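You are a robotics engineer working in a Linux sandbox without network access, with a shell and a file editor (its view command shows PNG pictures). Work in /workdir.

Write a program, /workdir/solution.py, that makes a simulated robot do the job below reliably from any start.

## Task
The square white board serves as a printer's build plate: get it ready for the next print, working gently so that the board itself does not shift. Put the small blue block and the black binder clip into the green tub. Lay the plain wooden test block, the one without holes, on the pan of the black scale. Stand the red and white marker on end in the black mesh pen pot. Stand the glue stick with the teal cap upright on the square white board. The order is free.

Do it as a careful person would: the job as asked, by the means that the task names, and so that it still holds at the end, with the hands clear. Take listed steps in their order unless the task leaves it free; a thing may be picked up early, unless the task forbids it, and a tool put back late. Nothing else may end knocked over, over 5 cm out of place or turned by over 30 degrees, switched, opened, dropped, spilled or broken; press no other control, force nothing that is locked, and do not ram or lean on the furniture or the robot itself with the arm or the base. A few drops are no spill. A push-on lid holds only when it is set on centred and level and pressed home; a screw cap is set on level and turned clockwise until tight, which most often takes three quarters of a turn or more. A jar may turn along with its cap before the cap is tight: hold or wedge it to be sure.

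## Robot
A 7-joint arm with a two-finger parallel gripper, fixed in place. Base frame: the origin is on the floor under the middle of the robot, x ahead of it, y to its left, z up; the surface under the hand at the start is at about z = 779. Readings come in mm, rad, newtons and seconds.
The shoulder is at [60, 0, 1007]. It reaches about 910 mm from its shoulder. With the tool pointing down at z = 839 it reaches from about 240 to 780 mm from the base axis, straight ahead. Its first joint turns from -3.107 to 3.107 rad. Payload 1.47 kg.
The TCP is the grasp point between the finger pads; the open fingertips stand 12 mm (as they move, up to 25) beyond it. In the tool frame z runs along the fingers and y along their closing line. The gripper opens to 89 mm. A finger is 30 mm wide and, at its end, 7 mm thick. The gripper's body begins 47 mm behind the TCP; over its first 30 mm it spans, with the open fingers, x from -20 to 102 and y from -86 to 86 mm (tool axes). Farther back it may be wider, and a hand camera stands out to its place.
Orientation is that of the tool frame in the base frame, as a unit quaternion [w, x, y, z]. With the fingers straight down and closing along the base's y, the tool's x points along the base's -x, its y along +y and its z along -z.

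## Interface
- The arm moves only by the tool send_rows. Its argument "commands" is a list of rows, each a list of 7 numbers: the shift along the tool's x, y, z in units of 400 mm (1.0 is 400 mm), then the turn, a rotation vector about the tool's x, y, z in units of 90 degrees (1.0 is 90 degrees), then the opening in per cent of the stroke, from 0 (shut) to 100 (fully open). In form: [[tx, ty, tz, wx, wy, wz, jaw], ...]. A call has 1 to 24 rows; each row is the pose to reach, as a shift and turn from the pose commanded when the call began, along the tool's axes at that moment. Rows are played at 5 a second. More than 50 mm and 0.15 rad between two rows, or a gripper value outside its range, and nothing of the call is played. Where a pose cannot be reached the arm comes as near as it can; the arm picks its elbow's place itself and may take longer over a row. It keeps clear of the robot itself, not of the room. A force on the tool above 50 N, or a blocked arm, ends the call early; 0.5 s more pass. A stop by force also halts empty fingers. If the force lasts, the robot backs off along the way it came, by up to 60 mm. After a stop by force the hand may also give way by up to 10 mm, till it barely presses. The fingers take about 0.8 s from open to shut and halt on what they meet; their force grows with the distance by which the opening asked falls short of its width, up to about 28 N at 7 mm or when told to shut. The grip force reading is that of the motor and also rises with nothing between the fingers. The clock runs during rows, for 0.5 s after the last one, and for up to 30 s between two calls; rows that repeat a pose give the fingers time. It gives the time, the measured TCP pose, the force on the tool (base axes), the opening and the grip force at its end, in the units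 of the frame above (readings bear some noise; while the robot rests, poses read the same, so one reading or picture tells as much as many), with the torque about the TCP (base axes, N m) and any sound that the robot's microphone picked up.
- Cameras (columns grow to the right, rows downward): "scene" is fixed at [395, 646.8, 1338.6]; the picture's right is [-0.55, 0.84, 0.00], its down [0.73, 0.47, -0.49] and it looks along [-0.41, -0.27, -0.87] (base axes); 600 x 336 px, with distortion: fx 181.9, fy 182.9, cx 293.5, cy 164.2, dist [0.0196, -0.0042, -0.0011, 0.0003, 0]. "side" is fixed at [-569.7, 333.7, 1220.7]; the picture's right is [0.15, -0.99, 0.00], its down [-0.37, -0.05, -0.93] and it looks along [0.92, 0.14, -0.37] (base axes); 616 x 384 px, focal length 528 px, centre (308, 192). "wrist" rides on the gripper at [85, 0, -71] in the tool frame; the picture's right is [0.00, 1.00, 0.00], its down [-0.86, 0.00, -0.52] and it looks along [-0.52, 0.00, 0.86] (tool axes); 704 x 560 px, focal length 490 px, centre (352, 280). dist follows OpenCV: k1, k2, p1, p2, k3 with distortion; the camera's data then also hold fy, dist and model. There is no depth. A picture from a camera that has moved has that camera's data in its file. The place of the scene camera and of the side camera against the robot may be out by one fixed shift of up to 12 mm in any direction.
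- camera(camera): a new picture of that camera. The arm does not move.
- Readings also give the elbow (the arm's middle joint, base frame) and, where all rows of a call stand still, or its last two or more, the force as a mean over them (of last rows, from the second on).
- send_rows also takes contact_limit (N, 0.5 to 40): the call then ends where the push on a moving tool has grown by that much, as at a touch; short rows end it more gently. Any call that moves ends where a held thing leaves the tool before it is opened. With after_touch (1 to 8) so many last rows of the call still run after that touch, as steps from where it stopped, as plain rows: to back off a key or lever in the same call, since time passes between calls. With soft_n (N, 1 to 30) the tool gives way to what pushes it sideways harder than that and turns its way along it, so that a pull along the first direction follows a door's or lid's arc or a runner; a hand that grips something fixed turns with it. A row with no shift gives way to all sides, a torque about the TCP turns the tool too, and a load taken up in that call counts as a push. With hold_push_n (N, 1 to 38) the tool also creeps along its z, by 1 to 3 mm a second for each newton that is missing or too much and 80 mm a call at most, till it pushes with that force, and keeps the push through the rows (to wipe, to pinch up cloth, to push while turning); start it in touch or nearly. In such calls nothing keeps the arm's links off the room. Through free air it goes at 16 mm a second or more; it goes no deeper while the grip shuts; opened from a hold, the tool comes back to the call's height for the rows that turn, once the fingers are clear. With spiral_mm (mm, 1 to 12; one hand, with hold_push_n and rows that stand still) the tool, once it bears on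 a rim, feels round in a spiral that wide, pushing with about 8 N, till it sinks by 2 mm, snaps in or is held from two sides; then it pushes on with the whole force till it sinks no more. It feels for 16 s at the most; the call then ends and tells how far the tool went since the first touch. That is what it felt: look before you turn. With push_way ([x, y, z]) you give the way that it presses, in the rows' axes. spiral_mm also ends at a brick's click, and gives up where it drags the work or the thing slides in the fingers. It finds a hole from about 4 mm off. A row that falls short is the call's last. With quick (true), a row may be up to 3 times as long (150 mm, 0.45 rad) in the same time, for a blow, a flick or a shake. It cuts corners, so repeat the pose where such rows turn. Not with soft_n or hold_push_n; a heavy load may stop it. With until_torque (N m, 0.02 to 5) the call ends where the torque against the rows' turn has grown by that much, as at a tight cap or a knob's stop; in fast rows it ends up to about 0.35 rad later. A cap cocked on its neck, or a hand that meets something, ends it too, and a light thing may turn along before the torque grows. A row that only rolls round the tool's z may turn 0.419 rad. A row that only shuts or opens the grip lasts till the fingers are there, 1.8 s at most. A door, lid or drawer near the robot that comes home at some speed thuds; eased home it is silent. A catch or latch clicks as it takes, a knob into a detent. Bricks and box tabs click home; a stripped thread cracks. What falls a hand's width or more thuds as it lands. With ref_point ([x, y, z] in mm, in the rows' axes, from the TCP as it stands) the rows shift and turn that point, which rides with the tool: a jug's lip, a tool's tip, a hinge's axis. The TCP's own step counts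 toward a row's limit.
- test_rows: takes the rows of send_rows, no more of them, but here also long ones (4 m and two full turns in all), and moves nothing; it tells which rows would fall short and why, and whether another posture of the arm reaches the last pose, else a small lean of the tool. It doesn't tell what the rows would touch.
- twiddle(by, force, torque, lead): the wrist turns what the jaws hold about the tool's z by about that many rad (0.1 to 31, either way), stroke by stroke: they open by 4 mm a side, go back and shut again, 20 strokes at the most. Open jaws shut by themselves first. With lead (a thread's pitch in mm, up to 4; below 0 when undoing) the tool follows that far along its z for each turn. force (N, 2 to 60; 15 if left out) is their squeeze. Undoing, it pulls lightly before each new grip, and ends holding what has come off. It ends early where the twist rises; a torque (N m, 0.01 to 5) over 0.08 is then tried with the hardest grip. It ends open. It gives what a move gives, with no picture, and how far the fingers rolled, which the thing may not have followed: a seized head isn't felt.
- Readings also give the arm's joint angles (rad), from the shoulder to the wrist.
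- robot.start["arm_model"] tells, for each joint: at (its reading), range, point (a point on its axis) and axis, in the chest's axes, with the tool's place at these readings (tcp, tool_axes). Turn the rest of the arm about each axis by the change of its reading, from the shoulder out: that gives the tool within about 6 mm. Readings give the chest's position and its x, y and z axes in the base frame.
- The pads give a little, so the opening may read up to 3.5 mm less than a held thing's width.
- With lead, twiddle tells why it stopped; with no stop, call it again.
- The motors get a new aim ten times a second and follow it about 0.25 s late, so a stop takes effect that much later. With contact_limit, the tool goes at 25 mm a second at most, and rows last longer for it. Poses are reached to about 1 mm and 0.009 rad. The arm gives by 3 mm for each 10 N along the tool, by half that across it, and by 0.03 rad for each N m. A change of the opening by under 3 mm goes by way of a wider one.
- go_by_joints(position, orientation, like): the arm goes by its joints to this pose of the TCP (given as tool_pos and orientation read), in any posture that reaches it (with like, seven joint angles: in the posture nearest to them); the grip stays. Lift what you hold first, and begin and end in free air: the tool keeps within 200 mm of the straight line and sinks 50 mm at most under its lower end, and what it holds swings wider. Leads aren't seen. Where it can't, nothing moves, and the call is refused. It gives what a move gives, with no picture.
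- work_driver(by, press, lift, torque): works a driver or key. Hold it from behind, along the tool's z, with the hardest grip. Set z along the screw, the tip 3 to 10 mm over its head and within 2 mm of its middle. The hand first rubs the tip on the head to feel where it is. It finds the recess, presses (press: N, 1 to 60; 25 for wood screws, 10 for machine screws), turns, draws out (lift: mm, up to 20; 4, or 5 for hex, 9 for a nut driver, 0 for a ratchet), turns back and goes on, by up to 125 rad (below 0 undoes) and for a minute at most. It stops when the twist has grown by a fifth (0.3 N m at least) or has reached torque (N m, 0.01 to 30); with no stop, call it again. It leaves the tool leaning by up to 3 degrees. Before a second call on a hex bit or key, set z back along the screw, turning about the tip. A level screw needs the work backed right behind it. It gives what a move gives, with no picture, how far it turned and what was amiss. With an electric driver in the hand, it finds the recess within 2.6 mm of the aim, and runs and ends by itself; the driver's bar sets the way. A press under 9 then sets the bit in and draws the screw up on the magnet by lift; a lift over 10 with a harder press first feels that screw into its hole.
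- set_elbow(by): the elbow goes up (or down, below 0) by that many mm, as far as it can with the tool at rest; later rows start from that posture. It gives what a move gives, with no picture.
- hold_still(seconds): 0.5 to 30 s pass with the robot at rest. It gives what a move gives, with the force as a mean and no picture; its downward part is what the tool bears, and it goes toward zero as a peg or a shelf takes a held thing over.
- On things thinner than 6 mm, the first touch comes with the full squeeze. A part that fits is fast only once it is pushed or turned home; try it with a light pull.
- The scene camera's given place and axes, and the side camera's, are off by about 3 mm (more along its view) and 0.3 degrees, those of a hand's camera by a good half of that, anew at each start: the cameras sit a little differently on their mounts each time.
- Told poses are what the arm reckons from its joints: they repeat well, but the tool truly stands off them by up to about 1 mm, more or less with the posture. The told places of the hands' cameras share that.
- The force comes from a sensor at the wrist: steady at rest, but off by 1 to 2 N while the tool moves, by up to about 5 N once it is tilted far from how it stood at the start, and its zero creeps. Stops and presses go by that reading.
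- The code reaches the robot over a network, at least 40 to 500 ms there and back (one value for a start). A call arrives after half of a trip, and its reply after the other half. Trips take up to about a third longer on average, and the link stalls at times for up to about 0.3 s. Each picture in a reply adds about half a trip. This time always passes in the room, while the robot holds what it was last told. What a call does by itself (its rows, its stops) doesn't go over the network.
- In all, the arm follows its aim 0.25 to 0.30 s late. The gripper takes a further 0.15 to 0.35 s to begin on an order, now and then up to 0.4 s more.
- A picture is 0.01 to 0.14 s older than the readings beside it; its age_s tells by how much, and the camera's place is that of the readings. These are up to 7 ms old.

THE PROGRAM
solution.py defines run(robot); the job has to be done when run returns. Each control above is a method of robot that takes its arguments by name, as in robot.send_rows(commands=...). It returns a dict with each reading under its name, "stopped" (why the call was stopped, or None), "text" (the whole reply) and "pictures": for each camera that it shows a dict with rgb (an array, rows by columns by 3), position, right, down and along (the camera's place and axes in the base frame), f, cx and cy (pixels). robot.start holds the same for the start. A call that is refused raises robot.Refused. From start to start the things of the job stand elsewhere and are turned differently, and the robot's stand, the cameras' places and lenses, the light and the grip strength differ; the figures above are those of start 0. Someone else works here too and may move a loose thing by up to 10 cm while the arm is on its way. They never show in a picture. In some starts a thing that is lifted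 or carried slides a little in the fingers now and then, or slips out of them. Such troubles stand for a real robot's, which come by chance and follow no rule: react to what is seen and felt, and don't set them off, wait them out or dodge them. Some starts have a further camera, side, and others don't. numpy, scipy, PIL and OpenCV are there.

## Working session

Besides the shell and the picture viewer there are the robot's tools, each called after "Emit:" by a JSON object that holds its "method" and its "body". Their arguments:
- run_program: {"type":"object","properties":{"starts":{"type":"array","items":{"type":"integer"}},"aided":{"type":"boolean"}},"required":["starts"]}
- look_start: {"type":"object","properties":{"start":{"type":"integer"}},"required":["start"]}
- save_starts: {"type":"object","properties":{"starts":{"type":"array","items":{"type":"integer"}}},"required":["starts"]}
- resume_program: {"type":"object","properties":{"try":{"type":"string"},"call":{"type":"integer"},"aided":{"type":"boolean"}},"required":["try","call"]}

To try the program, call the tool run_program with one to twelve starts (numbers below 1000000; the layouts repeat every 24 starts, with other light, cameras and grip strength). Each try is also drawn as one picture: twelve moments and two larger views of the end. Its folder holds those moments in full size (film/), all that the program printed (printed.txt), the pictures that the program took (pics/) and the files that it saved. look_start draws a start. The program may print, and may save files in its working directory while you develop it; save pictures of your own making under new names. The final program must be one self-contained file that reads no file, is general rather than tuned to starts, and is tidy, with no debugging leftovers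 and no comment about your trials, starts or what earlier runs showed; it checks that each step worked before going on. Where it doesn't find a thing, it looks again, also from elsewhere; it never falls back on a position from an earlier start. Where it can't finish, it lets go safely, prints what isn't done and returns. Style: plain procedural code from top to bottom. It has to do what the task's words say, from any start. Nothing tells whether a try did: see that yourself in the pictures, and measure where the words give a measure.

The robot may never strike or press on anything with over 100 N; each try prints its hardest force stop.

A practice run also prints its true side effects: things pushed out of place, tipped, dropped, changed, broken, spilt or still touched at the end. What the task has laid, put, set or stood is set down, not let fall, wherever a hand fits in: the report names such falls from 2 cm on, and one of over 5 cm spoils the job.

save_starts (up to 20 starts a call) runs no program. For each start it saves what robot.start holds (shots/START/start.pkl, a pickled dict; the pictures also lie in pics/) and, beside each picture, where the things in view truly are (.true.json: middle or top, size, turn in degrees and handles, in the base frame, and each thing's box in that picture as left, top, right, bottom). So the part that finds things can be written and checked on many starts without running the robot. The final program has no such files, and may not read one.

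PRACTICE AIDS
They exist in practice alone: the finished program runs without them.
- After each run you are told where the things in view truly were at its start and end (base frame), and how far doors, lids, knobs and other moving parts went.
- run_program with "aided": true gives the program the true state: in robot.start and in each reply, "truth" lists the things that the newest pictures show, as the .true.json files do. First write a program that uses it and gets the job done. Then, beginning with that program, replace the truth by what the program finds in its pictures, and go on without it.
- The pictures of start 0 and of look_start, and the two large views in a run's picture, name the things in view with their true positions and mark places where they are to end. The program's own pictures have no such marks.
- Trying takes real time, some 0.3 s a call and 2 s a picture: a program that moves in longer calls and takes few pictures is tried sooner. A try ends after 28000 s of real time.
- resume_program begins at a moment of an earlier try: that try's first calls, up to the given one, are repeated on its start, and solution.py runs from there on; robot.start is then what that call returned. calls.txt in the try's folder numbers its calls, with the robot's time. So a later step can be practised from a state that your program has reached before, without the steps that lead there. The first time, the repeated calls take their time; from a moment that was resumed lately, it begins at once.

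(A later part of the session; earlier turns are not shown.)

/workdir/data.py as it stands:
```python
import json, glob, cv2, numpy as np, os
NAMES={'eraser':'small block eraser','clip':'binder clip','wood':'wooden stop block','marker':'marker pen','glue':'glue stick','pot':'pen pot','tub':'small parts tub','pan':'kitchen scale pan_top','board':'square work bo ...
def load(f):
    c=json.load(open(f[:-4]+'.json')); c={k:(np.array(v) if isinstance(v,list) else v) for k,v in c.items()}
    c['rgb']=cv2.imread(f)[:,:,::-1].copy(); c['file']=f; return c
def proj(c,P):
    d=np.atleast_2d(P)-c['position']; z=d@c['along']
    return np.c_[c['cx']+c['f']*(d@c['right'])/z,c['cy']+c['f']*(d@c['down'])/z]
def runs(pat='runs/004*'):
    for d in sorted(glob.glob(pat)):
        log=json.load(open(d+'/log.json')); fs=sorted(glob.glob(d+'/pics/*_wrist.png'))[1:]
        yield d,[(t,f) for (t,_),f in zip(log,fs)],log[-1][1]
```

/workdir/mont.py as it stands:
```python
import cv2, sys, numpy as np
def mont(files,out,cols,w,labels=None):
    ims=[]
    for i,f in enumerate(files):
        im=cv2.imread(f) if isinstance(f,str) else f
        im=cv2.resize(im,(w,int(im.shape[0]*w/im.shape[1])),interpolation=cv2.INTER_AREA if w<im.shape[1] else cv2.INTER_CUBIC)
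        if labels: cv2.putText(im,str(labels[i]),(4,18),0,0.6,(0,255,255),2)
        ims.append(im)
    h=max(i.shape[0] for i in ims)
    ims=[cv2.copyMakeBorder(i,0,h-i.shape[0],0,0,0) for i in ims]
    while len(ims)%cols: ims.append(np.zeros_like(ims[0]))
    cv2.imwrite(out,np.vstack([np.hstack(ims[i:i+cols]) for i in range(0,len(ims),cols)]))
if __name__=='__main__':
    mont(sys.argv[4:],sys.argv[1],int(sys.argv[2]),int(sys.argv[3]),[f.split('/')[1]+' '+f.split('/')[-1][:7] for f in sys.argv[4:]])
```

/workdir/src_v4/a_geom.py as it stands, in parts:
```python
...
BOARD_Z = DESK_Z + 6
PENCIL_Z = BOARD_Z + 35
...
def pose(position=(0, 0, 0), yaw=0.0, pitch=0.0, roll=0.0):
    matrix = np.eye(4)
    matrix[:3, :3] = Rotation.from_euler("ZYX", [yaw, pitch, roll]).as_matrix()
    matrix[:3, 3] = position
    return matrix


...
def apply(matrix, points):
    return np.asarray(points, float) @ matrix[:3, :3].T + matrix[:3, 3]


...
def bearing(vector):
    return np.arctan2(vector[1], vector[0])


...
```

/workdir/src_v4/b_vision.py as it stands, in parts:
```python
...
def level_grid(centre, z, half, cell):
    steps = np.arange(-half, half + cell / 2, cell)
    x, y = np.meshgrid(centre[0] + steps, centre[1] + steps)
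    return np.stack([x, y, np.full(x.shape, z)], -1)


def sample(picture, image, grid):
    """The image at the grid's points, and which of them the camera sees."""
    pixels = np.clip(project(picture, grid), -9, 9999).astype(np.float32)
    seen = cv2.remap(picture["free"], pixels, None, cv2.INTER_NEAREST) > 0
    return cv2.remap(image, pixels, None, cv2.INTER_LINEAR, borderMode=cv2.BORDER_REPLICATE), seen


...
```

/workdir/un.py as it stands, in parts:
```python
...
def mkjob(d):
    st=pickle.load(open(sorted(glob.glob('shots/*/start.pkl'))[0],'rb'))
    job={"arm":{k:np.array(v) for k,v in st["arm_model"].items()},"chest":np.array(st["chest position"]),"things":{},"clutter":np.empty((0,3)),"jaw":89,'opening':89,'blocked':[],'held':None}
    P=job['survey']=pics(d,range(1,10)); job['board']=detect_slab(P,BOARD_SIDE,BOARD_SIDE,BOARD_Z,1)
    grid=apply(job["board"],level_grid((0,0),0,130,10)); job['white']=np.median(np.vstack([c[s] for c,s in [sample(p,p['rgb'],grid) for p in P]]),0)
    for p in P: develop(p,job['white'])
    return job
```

View /workdir/start0/pics/000_scene.png

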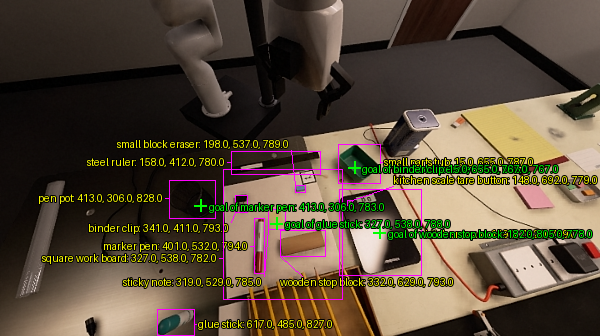

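View /workdir/runs/029_start233/film.png

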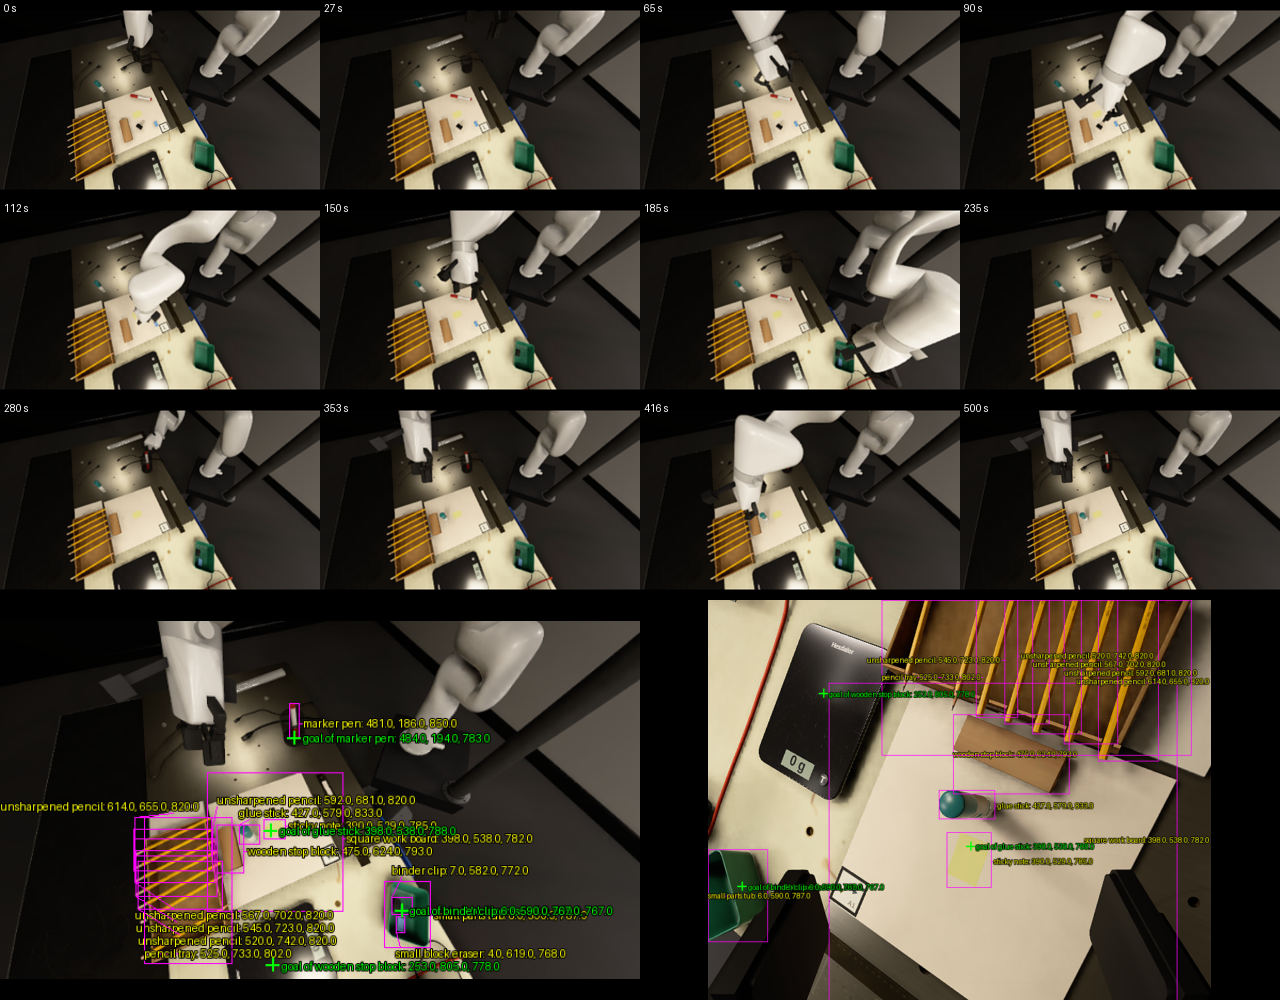

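```bash
cd /workdir && cat pic.py lst.py replay.py plantest.py judge.py; cat runs/029_start233/printed.txt; ls runs/029_start233/pics | wc -l
```

```text
"""pic.py cols width run:k,k,k ... -> v/a.jpg (gamma brightened, optional :crop)"""
import sys,glob,cv2,numpy as np
from mont import mont
ims=[];lab=[]
for a in sys.argv[3:]:
    d,ks,*crop=a.split(':'); fs=sorted(glob.glob(f'runs/{d}/pics/*_wrist.png'),key=lambda f:int(f.split('/')[-1].split('_')[0]))
    for k in ks.split(','):
        im=cv2.imread(fs[int(k)])
        if crop: h=int(crop[0]); im=im[280-h*4//5:280+h*4//5,352-h:352+h]
        ims.append(np.uint8(255*(im/255)**.75)); lab.append(d[4:]+' '+k)
mont(ims,'v/a.jpg',int(sys.argv[1]),int(sys.argv[2]),lab)
"""lst.py run x y r: pictures aimed near a spot"""
import glob,json,sys,numpy as np
d='runs/'+sys.argv[1]; xy=np.array(sys.argv[2:4],float); r=float(sys.argv[4])
fs=sorted(glob.glob(d+'/pics/*_wrist.json'),key=lambda f:int(f.split('/')[-1].split('_')[0]))
cam=[l.split() for l in open(d+'/calls.txt') if 'camera' in l]
for k,f in enumerate(fs):
    j=json.load(open(f)); p=np.array(j['position']);a=np.array(j['along']); s=p+a*(790-p[2])/a[2]
    if k and np.linalg.norm(s[:2]-xy)<r: print(f'{k}(#{cam[k-1][0]} z{p[2]:.0f} {s[0]:.0f},{s[1]:.0f})',end=' ')
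print()
"""helpers to replay a run's pictures offline"""
import json,glob,sys,time
from data import load
src=''.join(open(f'src/{n}.py').read() for n in ('a_geom','b_vision','c_arm','d_task','z_harness'))
exec(src)
def pictures_of(d):
    C=json.load(open(d+'/calls.json')); fs=sorted(glob.glob(d+'/pics/*_wrist.png'),key=lambda f:int(f.split('/')[-1].split('_')[0]))[1:]; job={'things':{}}; k=0; out=[]
    for c in C:
        TRUTH(job,{'truth':list(c['truth'].values())})
        if 'tool_pos' in c:
            w,x,y,z=c['orientation']; tool=pose(c['tool_pos']); tool[:3,:3]=Rotation.from_quat([x,y,z,w]).as_matrix(); op=c['opening']
        if c['call']=='camera':
            out.append(dict(file=fs[k],tool=tool,opening=op,true=dict(job['things']),board=job.get('board'),n=c['n'],k=k+1)); k+=1
    return out
def ready(e,white):
    p=load(e['file']); p.update(e)
    p['free']=1-cv2.dilate(silhouette(p,[apply(e['tool'],corners([b])) for b in finger_boxes(e['opening'])]),disc(19)); develop(p,white); return p
def white_of(P):
    v=[]
    for e in P[:9]:
        p=ready(e,np.full(3,200.)); a,b=sample(p,p['rgb'],apply(P[-1]['board'],level_grid((0,0),0,130,10))); v.append(a[b])
    return np.median(np.vstack(v),0)
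def entries(name,margin=60,dedupe=True):
    import pickle
    out=[]
    for d,P in pickle.load(open('v/set.pkl','rb')).items():
        seen=[]
        for e in P:
            if name not in e['raw']: continue
            c=middle(name,e['true'][name]); u=project(e['cam'],c)
            if not(margin<u[0]<704-margin and margin<u[1]<560-margin) or e['opening']<80: continue
            key=np.r_[c,e['cam']['position']]
            if dedupe and any(np.abs(key-k).max()<12 for k in seen): continue
            seen.append(key); e['u']=u; out.append(e)
    return out
def prep(e):
    p=ready(e,e['white'])
    if e['trim'] is not None: p['position']=p['position']+e['tool'][:3,:3]@e['trim']
    return p
exec(open('solution.py').read())
import pickle,time,sys
from summ import truth
VERB=True; marker_sits_true=lambda j:True
class Fake:
    Refused=KeyError
    def __init__(s,job): s.job=job; s.rows=0; s.bad=0; s.zmax=0; s.near=999
    def test_rows(s,commands): return {'text':''}
    def go_by_joints(s,**k): raise KeyError
    def send_rows(s,commands,**kw):
        j=s.job; q=j['joints']; prev=j['tool']
        for r in commands:
            T=pose(np.array(r[:3])*400); T[:3,:3]=Rotation.from_rotvec(np.array(r[3:6])*np.pi/2).as_matrix(); T=j['tool']@T
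            assert np.linalg.norm(T[:3,3]-prev[:3,3])<49 and np.linalg.norm(turn_between(prev,T))<.145; prev=T
            n=solve_joints(j,T,q); s.bad+=n is None; (n is None and VERB and print("  bad",j["held"] and j["held"][0],T[:3,3].round(),q.round(2))); q=q if n is None else n
            s.near=min(s.near,clearance(SHARP,T,j['opening']))
            if j['held'] and not kw: s.rows+=1; s.zmax=max(s.zmax,foot_level(j['held'][0],T@j['held'][1]))
        x,y,z,w=Rotation.from_matrix(T[:3,:3]).as_quat()
        return {'tool_pos':T[:3,3],'orientation':[w,x,y,z],'joint angles':q,'opening':max(r[6]*.89,20),'stopped':'touch' if kw else None}
def setup(s):
    global SHARP
    st=pickle.load(open(f'shots/{s}/start.pkl','rb'))
    job={"arm": {k: np.array(v) for k, v in st["arm_model"].items()},"chest": np.array(st["chest position"]), "things": {}, "held": None, "jaw": STROKE,'blocked':[]}
    note(job,st); TRUTH(job,{'truth':list(truth(s).values())})
    job['spots']=apply(job['board'],[(55,0,0),(-55,0,0),(0,50,0),(40,40,0),(-40,40,0)])
    SHARP=apply(job['board']@pose((-495,-181,-25),-7*DEG),np.vstack([loop(90,78,z) for z in range(0,161,20)]))
    return job
if __name__=='__main__':
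  for s in range(24):
    job=setup(s); out=[]; t0=time.time(); near=999
    for name in HOMES:
        F=job['robot']=Fake(job); job['jaw']=89
        travel(job,view_pose(middle(name,job['things'][name]),300,0,25))
        p=plan_move(job,name,False)
        if p is None: out.append(name+' NONE'); continue
        _lines.clear(); job['jaw']=p['opening']; travel(job,raised(p['grasp'],HOVER)); job['held']=name,p['hold']; job['jaw']=0; set_down(job,name,p)
        d=lambda T:f"{np.degrees(np.arcsin(T[2,0])):.0f}/{np.degrees(twist(T)):.0f}"
        g=clearance(obstacles(job,name,"scale"),raised(p["release"],6),p["width"]+10,(name,p['hold']))
        out.append(f"{name[0]} {d(p['grasp'])}>{d(p['release'])} "+(f"g{g:.0f} " if g<12 else '')+f"n{F.rows}"+(f" w{forward(job,solve_joints(job,p[chr(114)+"elease"]))[1][4:6,2].round()}" if name=="marker" else "")+' BAD'*(F.bad>0)+f' z{F.zmax:.0f}'*int(F.zmax>(912 if name=='marker' else 856))+' HELD'*bool(job['held']))
        job['things'][name]=p['release']@p['hold']; job['held']=None; near=min(near,F.near)
    print(s,'|'.join(out).replace('-0/','0/'),'sh',int(near),round(time.time()-t0))
"""judge.py runs/NNN : digest of log + truth verdict (aided runs)"""
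import sys,glob,json,re,numpy as np
for d in sorted(glob.glob(sys.argv[1]+'*')):
    C=json.load(open(d+'/calls.json')); T={}
    for c in C: T.update(c['truth'])
    bad=[]
    if T:
        P=lambda n:np.array(T[n].get('centre',T[n].get('top')))
        def loc(n,h): a=-np.radians(T[h]['yaw']); v=P(n)-P(h); return np.array([v[0]*np.cos(a)-v[1]*np.sin(a),v[0]*np.sin(a)+v[1]*np.cos(a),v[2]])
        for n,h,lim in (('clip','tub',(50,36,25)),('block','tub',(50,36,25)),('wood','scale',(35,35,10)),('marker','pot',(30,30,72)),('glue','board',(120,120,53))):
            if n not in T or h not in T or (np.abs(loc(n,h))>lim).any() or n in('glue','marker') and loc(n,h)[2]<48: bad.append(n)
    L=[l.strip() for l in open(d+'/log.txt')]
    ev=[l[:70] for l in L if not l.startswith('#') and re.search('BIGERR|GONE|BLOCKED|NO PLAN|SLIP|BAD|NOT |REFUSED',l)]
    ev+=[l[-95:] for l in L if l.startswith('#') and 'stopped' in l and 'as much as' not in l and 'left the tool' not in l]
    out=[]
    for e in ev:
        if out and out[-1][0]==e: out[-1][1]+=1
        else: out.append([e,1])
    errs=[np.hypot(*eval(m)[:2]) for l in L if 'hint' not in l for m in re.findall(r'err (\[.*?\])',l)]
    print(d[5:],'FAIL '+str(bad) if bad else 'ok' if T else '?',[c['clock'] for c in C if 'clock' in c][-1],sum(c['call']=='camera' for c in C),'pics',[l for l in L if l.startswith('trim')],'err',np.round(np.median(errs or [0]),1),'\n    '+' | '.join(e+(f' x{n}' if n>1 else '') for e,n in out)[:int(sys.argv[2]) if len(sys.argv)>2 else 700] if out else '')
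Not done: the wooden block is not on the scale
246
```

```bash
cd /workdir && cat > t_rack.py <<'EOF'
exec(open('un.py').read())
import os
ims=[];lab=[];J={}
for d in sorted(os.path.basename(x) for x in glob.glob('runs/029_*')+glob.glob('runs/020_*')):
    job=mkjob(d)
    cell=3.0
    cells=level_grid((0,0),PENCIL_Z-BOARD_Z,330,cell); grid=apply(job['board'],cells)
    votes=np.zeros(grid.shape[:2])
    for picture in job['survey']:
        yellow=(picture["blue"] < -0.9) & (picture["red"] < 0.45) & (picture["light"] > 3.8)
        share,seen=sample(picture,np.float32(yellow),grid); votes+=seen*(share-.5)
    m=np.uint8(votes>0)
    rack=cv2.morphologyEx(m,cv2.MORPH_CLOSE,np.ones((23,23)))
    cs=sorted(cv2.findContours(rack,cv2.RETR_EXTERNAL,cv2.CHAIN_APPROX_SIMPLE)[0],key=cv2.contourArea)
    x,y,w,h=cv2.boundingRect(cs[-1])
    lo,hi=cells[y,x,:2],cells[y+h-1,x+w-1,:2]
    c=(lo+hi)/2; k=int(round(bearing(c)/(np.pi/2))); R=pose(yaw=-k*np.pi/2); P=apply(R,[[*lo,0],[*hi,0]])
    print(d,P.min(0)[:2].round(),P.max(0)[:2].round(),[int(cv2.contourArea(c)) for c in cs[-3:]])
    im=np.dstack([rack*80,m*255,m*255]).astype(np.uint8).copy(); cv2.rectangle(im,(x,y),(x+w-1,y+h-1),(0,0,255)); cv2.rectangle(im,(59,59),(161,161),(255,255,255))
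    ims.append(np.rot90(im,k).copy()); lab.append(d[9:])
mont(ims,'v/a.jpg',6,220,lab)
EOF
python t_rack.py
```

```text
020_start213 [141. -90.] [330. 168.] [4695]
020_start214 [141. -87.] [330. 162.] [3738]
020_start215 [141. -87.] [330. 159.] [3518]
020_start216 [141. -87.] [330. 168.] [4622]
020_start217 [144. -90.] [330. 168.] [3173]
020_start218 [141. -87.] [330. 171.] [4646]
020_start219 [141. -90.] [330. 165.] [4644]
020_start220 [144. -90.] [330. 159.] [3498]
020_start221 [141. -87.] [330. 162.] [4094]
020_start222 [144. -93.] [330. 162.] [3493]
020_start223 [141. -87.] [330. 168.] [4590]
020_start224 [141. -90.] [330. 168.] [4662]
029_start225 [141. -87.] [330. 171.] [4595]
029_start226 [141. -87.] [330. 171.] [4591]
029_start227 [141. -87.] [330. 168.] [4642]
029_start228 [147. -87.] [330. 171.] [4666]
029_start229 [144. -90.] [330. 162.] [4114]
029_start230 [141. -87.] [330. 159.] [3805]
029_start231 [141. -90.] [330. 168.] [4648]
029_start232 [141. -87.] [330. 168.] [4610]
029_start233 [141. -87.] [330. 165.] [4068]
029_start234 [141. -84.] [330. 174.] [4721]
029_start235 [141. -84.] [330. 171.] [4600]
029_start236 [141. -87.] [330. 171.] [4626]
```

View /workdir/v/a.jpg

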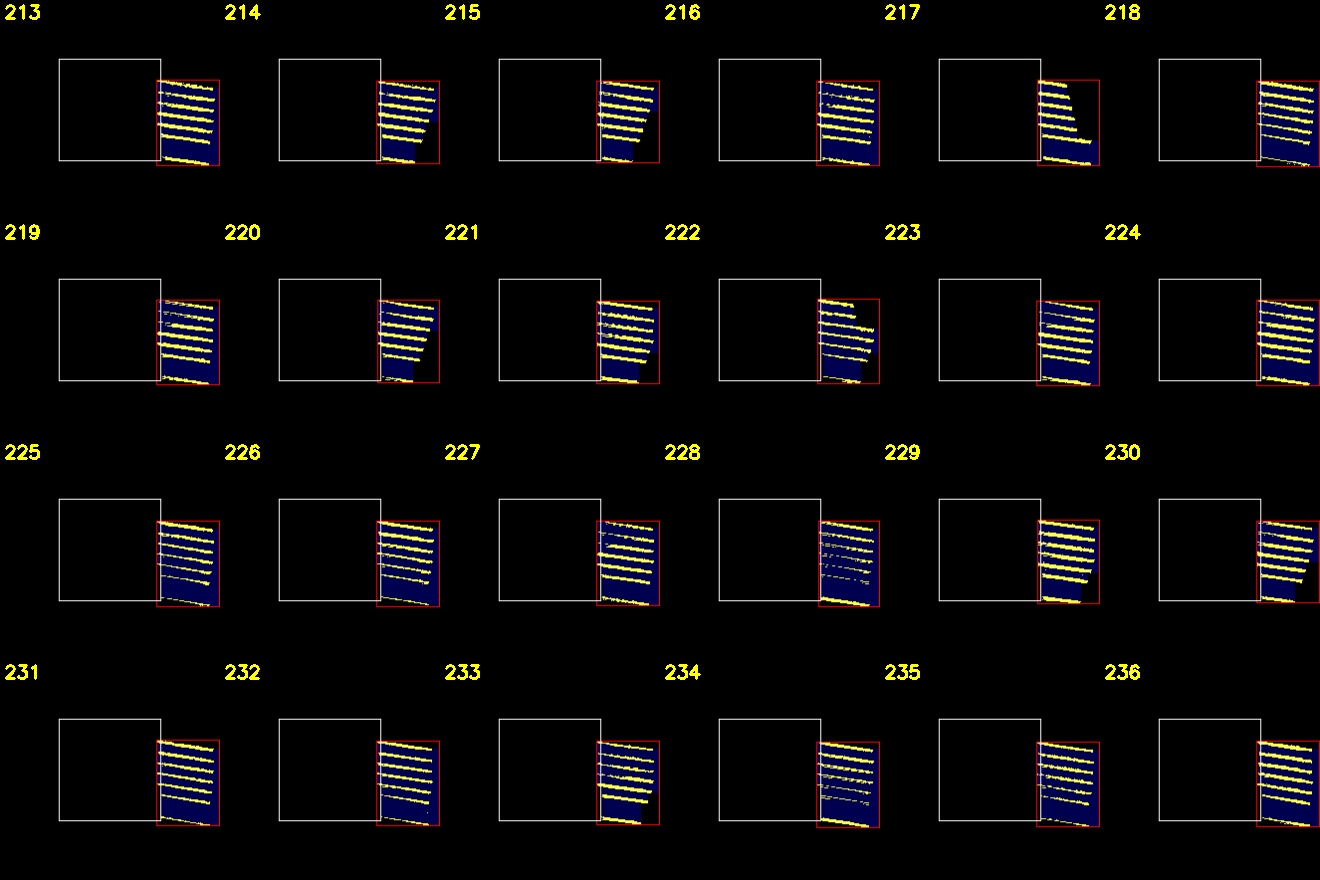

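```bash
cd /workdir && python lst.py 029_start233 475 624 40; cat runs/029_start234/printed.txt; python - <<'EOF'
import json,glob
for f in glob.glob('shots/17/*.true.json')+glob.glob('shots/17/pics/*scene*.true.json'):
    j=json.load(open(f))
    for t in (j if isinstance(j,list) else j.get('things',j)):
        print({k:v for k,v in t.items() if k!='box'})
    break
EOF
```

```text
59(#219 z1094 476,625) 60(#222 z1092 475,624) 61(#225 z1092 475,624) 62(#228 z1093 477,623) 80(#288 z1093 475,625) 81(#291 z1094 476,623) 82(#294 z1093 477,624) 91(#323 z1093 476,624) 92(#326 z1093 478,625) 93(#329 z1093 476,622) 94(#332 z1093 477,625) 97(#341 z1092 474,624) 98(#344 z1092 475,624) 99(#347 z1093 476,623) 100(#350 z1093 476,625) 111(#383 z1092 475,624) 112(#386 z1094 475,625) 113(#389 z1092 475,622) 114(#392 z1093 476,626) 
Not done: the binder clip is not in the green tub
{'name': 'small block eraser', 'centre': [268.0, 538.0, 789.0], 'size': [30.0, 17.0, 9.0], 'yaw': -45.0, 'tilt': 0, 'foot_top_z': [785.0, 794.0]}
{'name': 'small parts tub', 'centre': [6.0, 590.0, 787.0], 'size': [115.0, 85.0, 55.0], 'yaw': 97.0, 'tilt': 0, 'foot_top_z': [760.0, 815.0]}
{'name': 'binder clip', 'centre': [343.0, 572.0, 793.0], 'size': [32.0, 53.0, 17.0], 'yaw': 170.0, 'tilt': 0, 'foot_top_z': [785.0, 802.0]}
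{'name': 'wooden stop block', 'centre': [403.0, 629.0, 793.0], 'size': [118.0, 42.0, 16.0], 'yaw': -45.0, 'tilt': 0, 'foot_top_z': [785.0, 801.0]}
{'name': 'kitchen scale pan', 'top': [253.0, 805.0, 778.0], 'size': [146.0, 140.0], 'yaw': -45.0}
{'name': 'marker pen', 'centre': [416.0, 425.0, 794.0], 'size': [135.0, 20.0, 18.0], 'yaw': 11.0, 'tilt': 0, 'foot_top_z': [785.0, 803.0]}
{'name': 'pen pot', 'top': [484.0, 194.0, 783.0], 'size': [55.0, 55.0], 'yaw': 50.0}
{'name': 'glue stick', 'centre': [665.0, 470.0, 827.0], 'size': [25.0, 24.0, 97.0], 'yaw': -29.0, 'tilt': 0, 'foot_top_z': [779.0, 876.0]}
{'name': 'square work board', 'centre': [398.0, 538.0, 782.0], 'size': [305.0, 305.0, 6.0], 'yaw': -44.0, 'tilt': 0, 'foot_top_z': [779.0, 785.0]}
{'name': 'pen pot', 'centre': [484.0, 194.0, 828.0], 'size': [80.0, 80.0, 98.0], 'yaw': 50.0, 'tilt': 0, 'foot_top_z': [779.0, 877.0]}
{'name': 'thick black cable', 'centre': [505.0, 108.0, 753.0], 'corners': [[634.0, 231.0, 788.0], [416.0, 58.0, 758.0], [423.0, 54.0, 715.0], [634.0, 231.0, 788.0]], 'top_z': 788.0}
{'name': 'steel ruler', 'centre': [229.0, 412.0, 780.0], 'size': [314.0, 29.0, 1.0], 'yaw': -44.0, 'tilt': 0, 'foot_top_z': [779.0, 780.0]}
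{'name': 'thick cable connector', 'centre': [642.0, 255.0, 788.0], 'size': [50.0, 18.0, 18.0], 'yaw': 72.0, 'tilt': 0, 'foot_top_z': [779.0, 797.0]}
{'name': 'thin black lead', 'centre': [584.0, 14.0, 727.0], 'corners': [[718.0, 184.0, 784.0], [570.0, 99.0, 781.0], [500.0, -20.0, 754.0], [644.0, -132.0, 576.0]], 'top_z': 784.0}
```

```bash
cd /workdir && python pic.py 2 640 029_start233:59,60,61,62:250; ls runs/029_start234/film
```

```text
00_0s.png
01_26s.png
02_72s.png
03_91s.png
04_119s.png
05_154s.png
06_198s.png
07_252s.png
08_315s.png
09_371s.png
10_464s.png
11_547s.png
```

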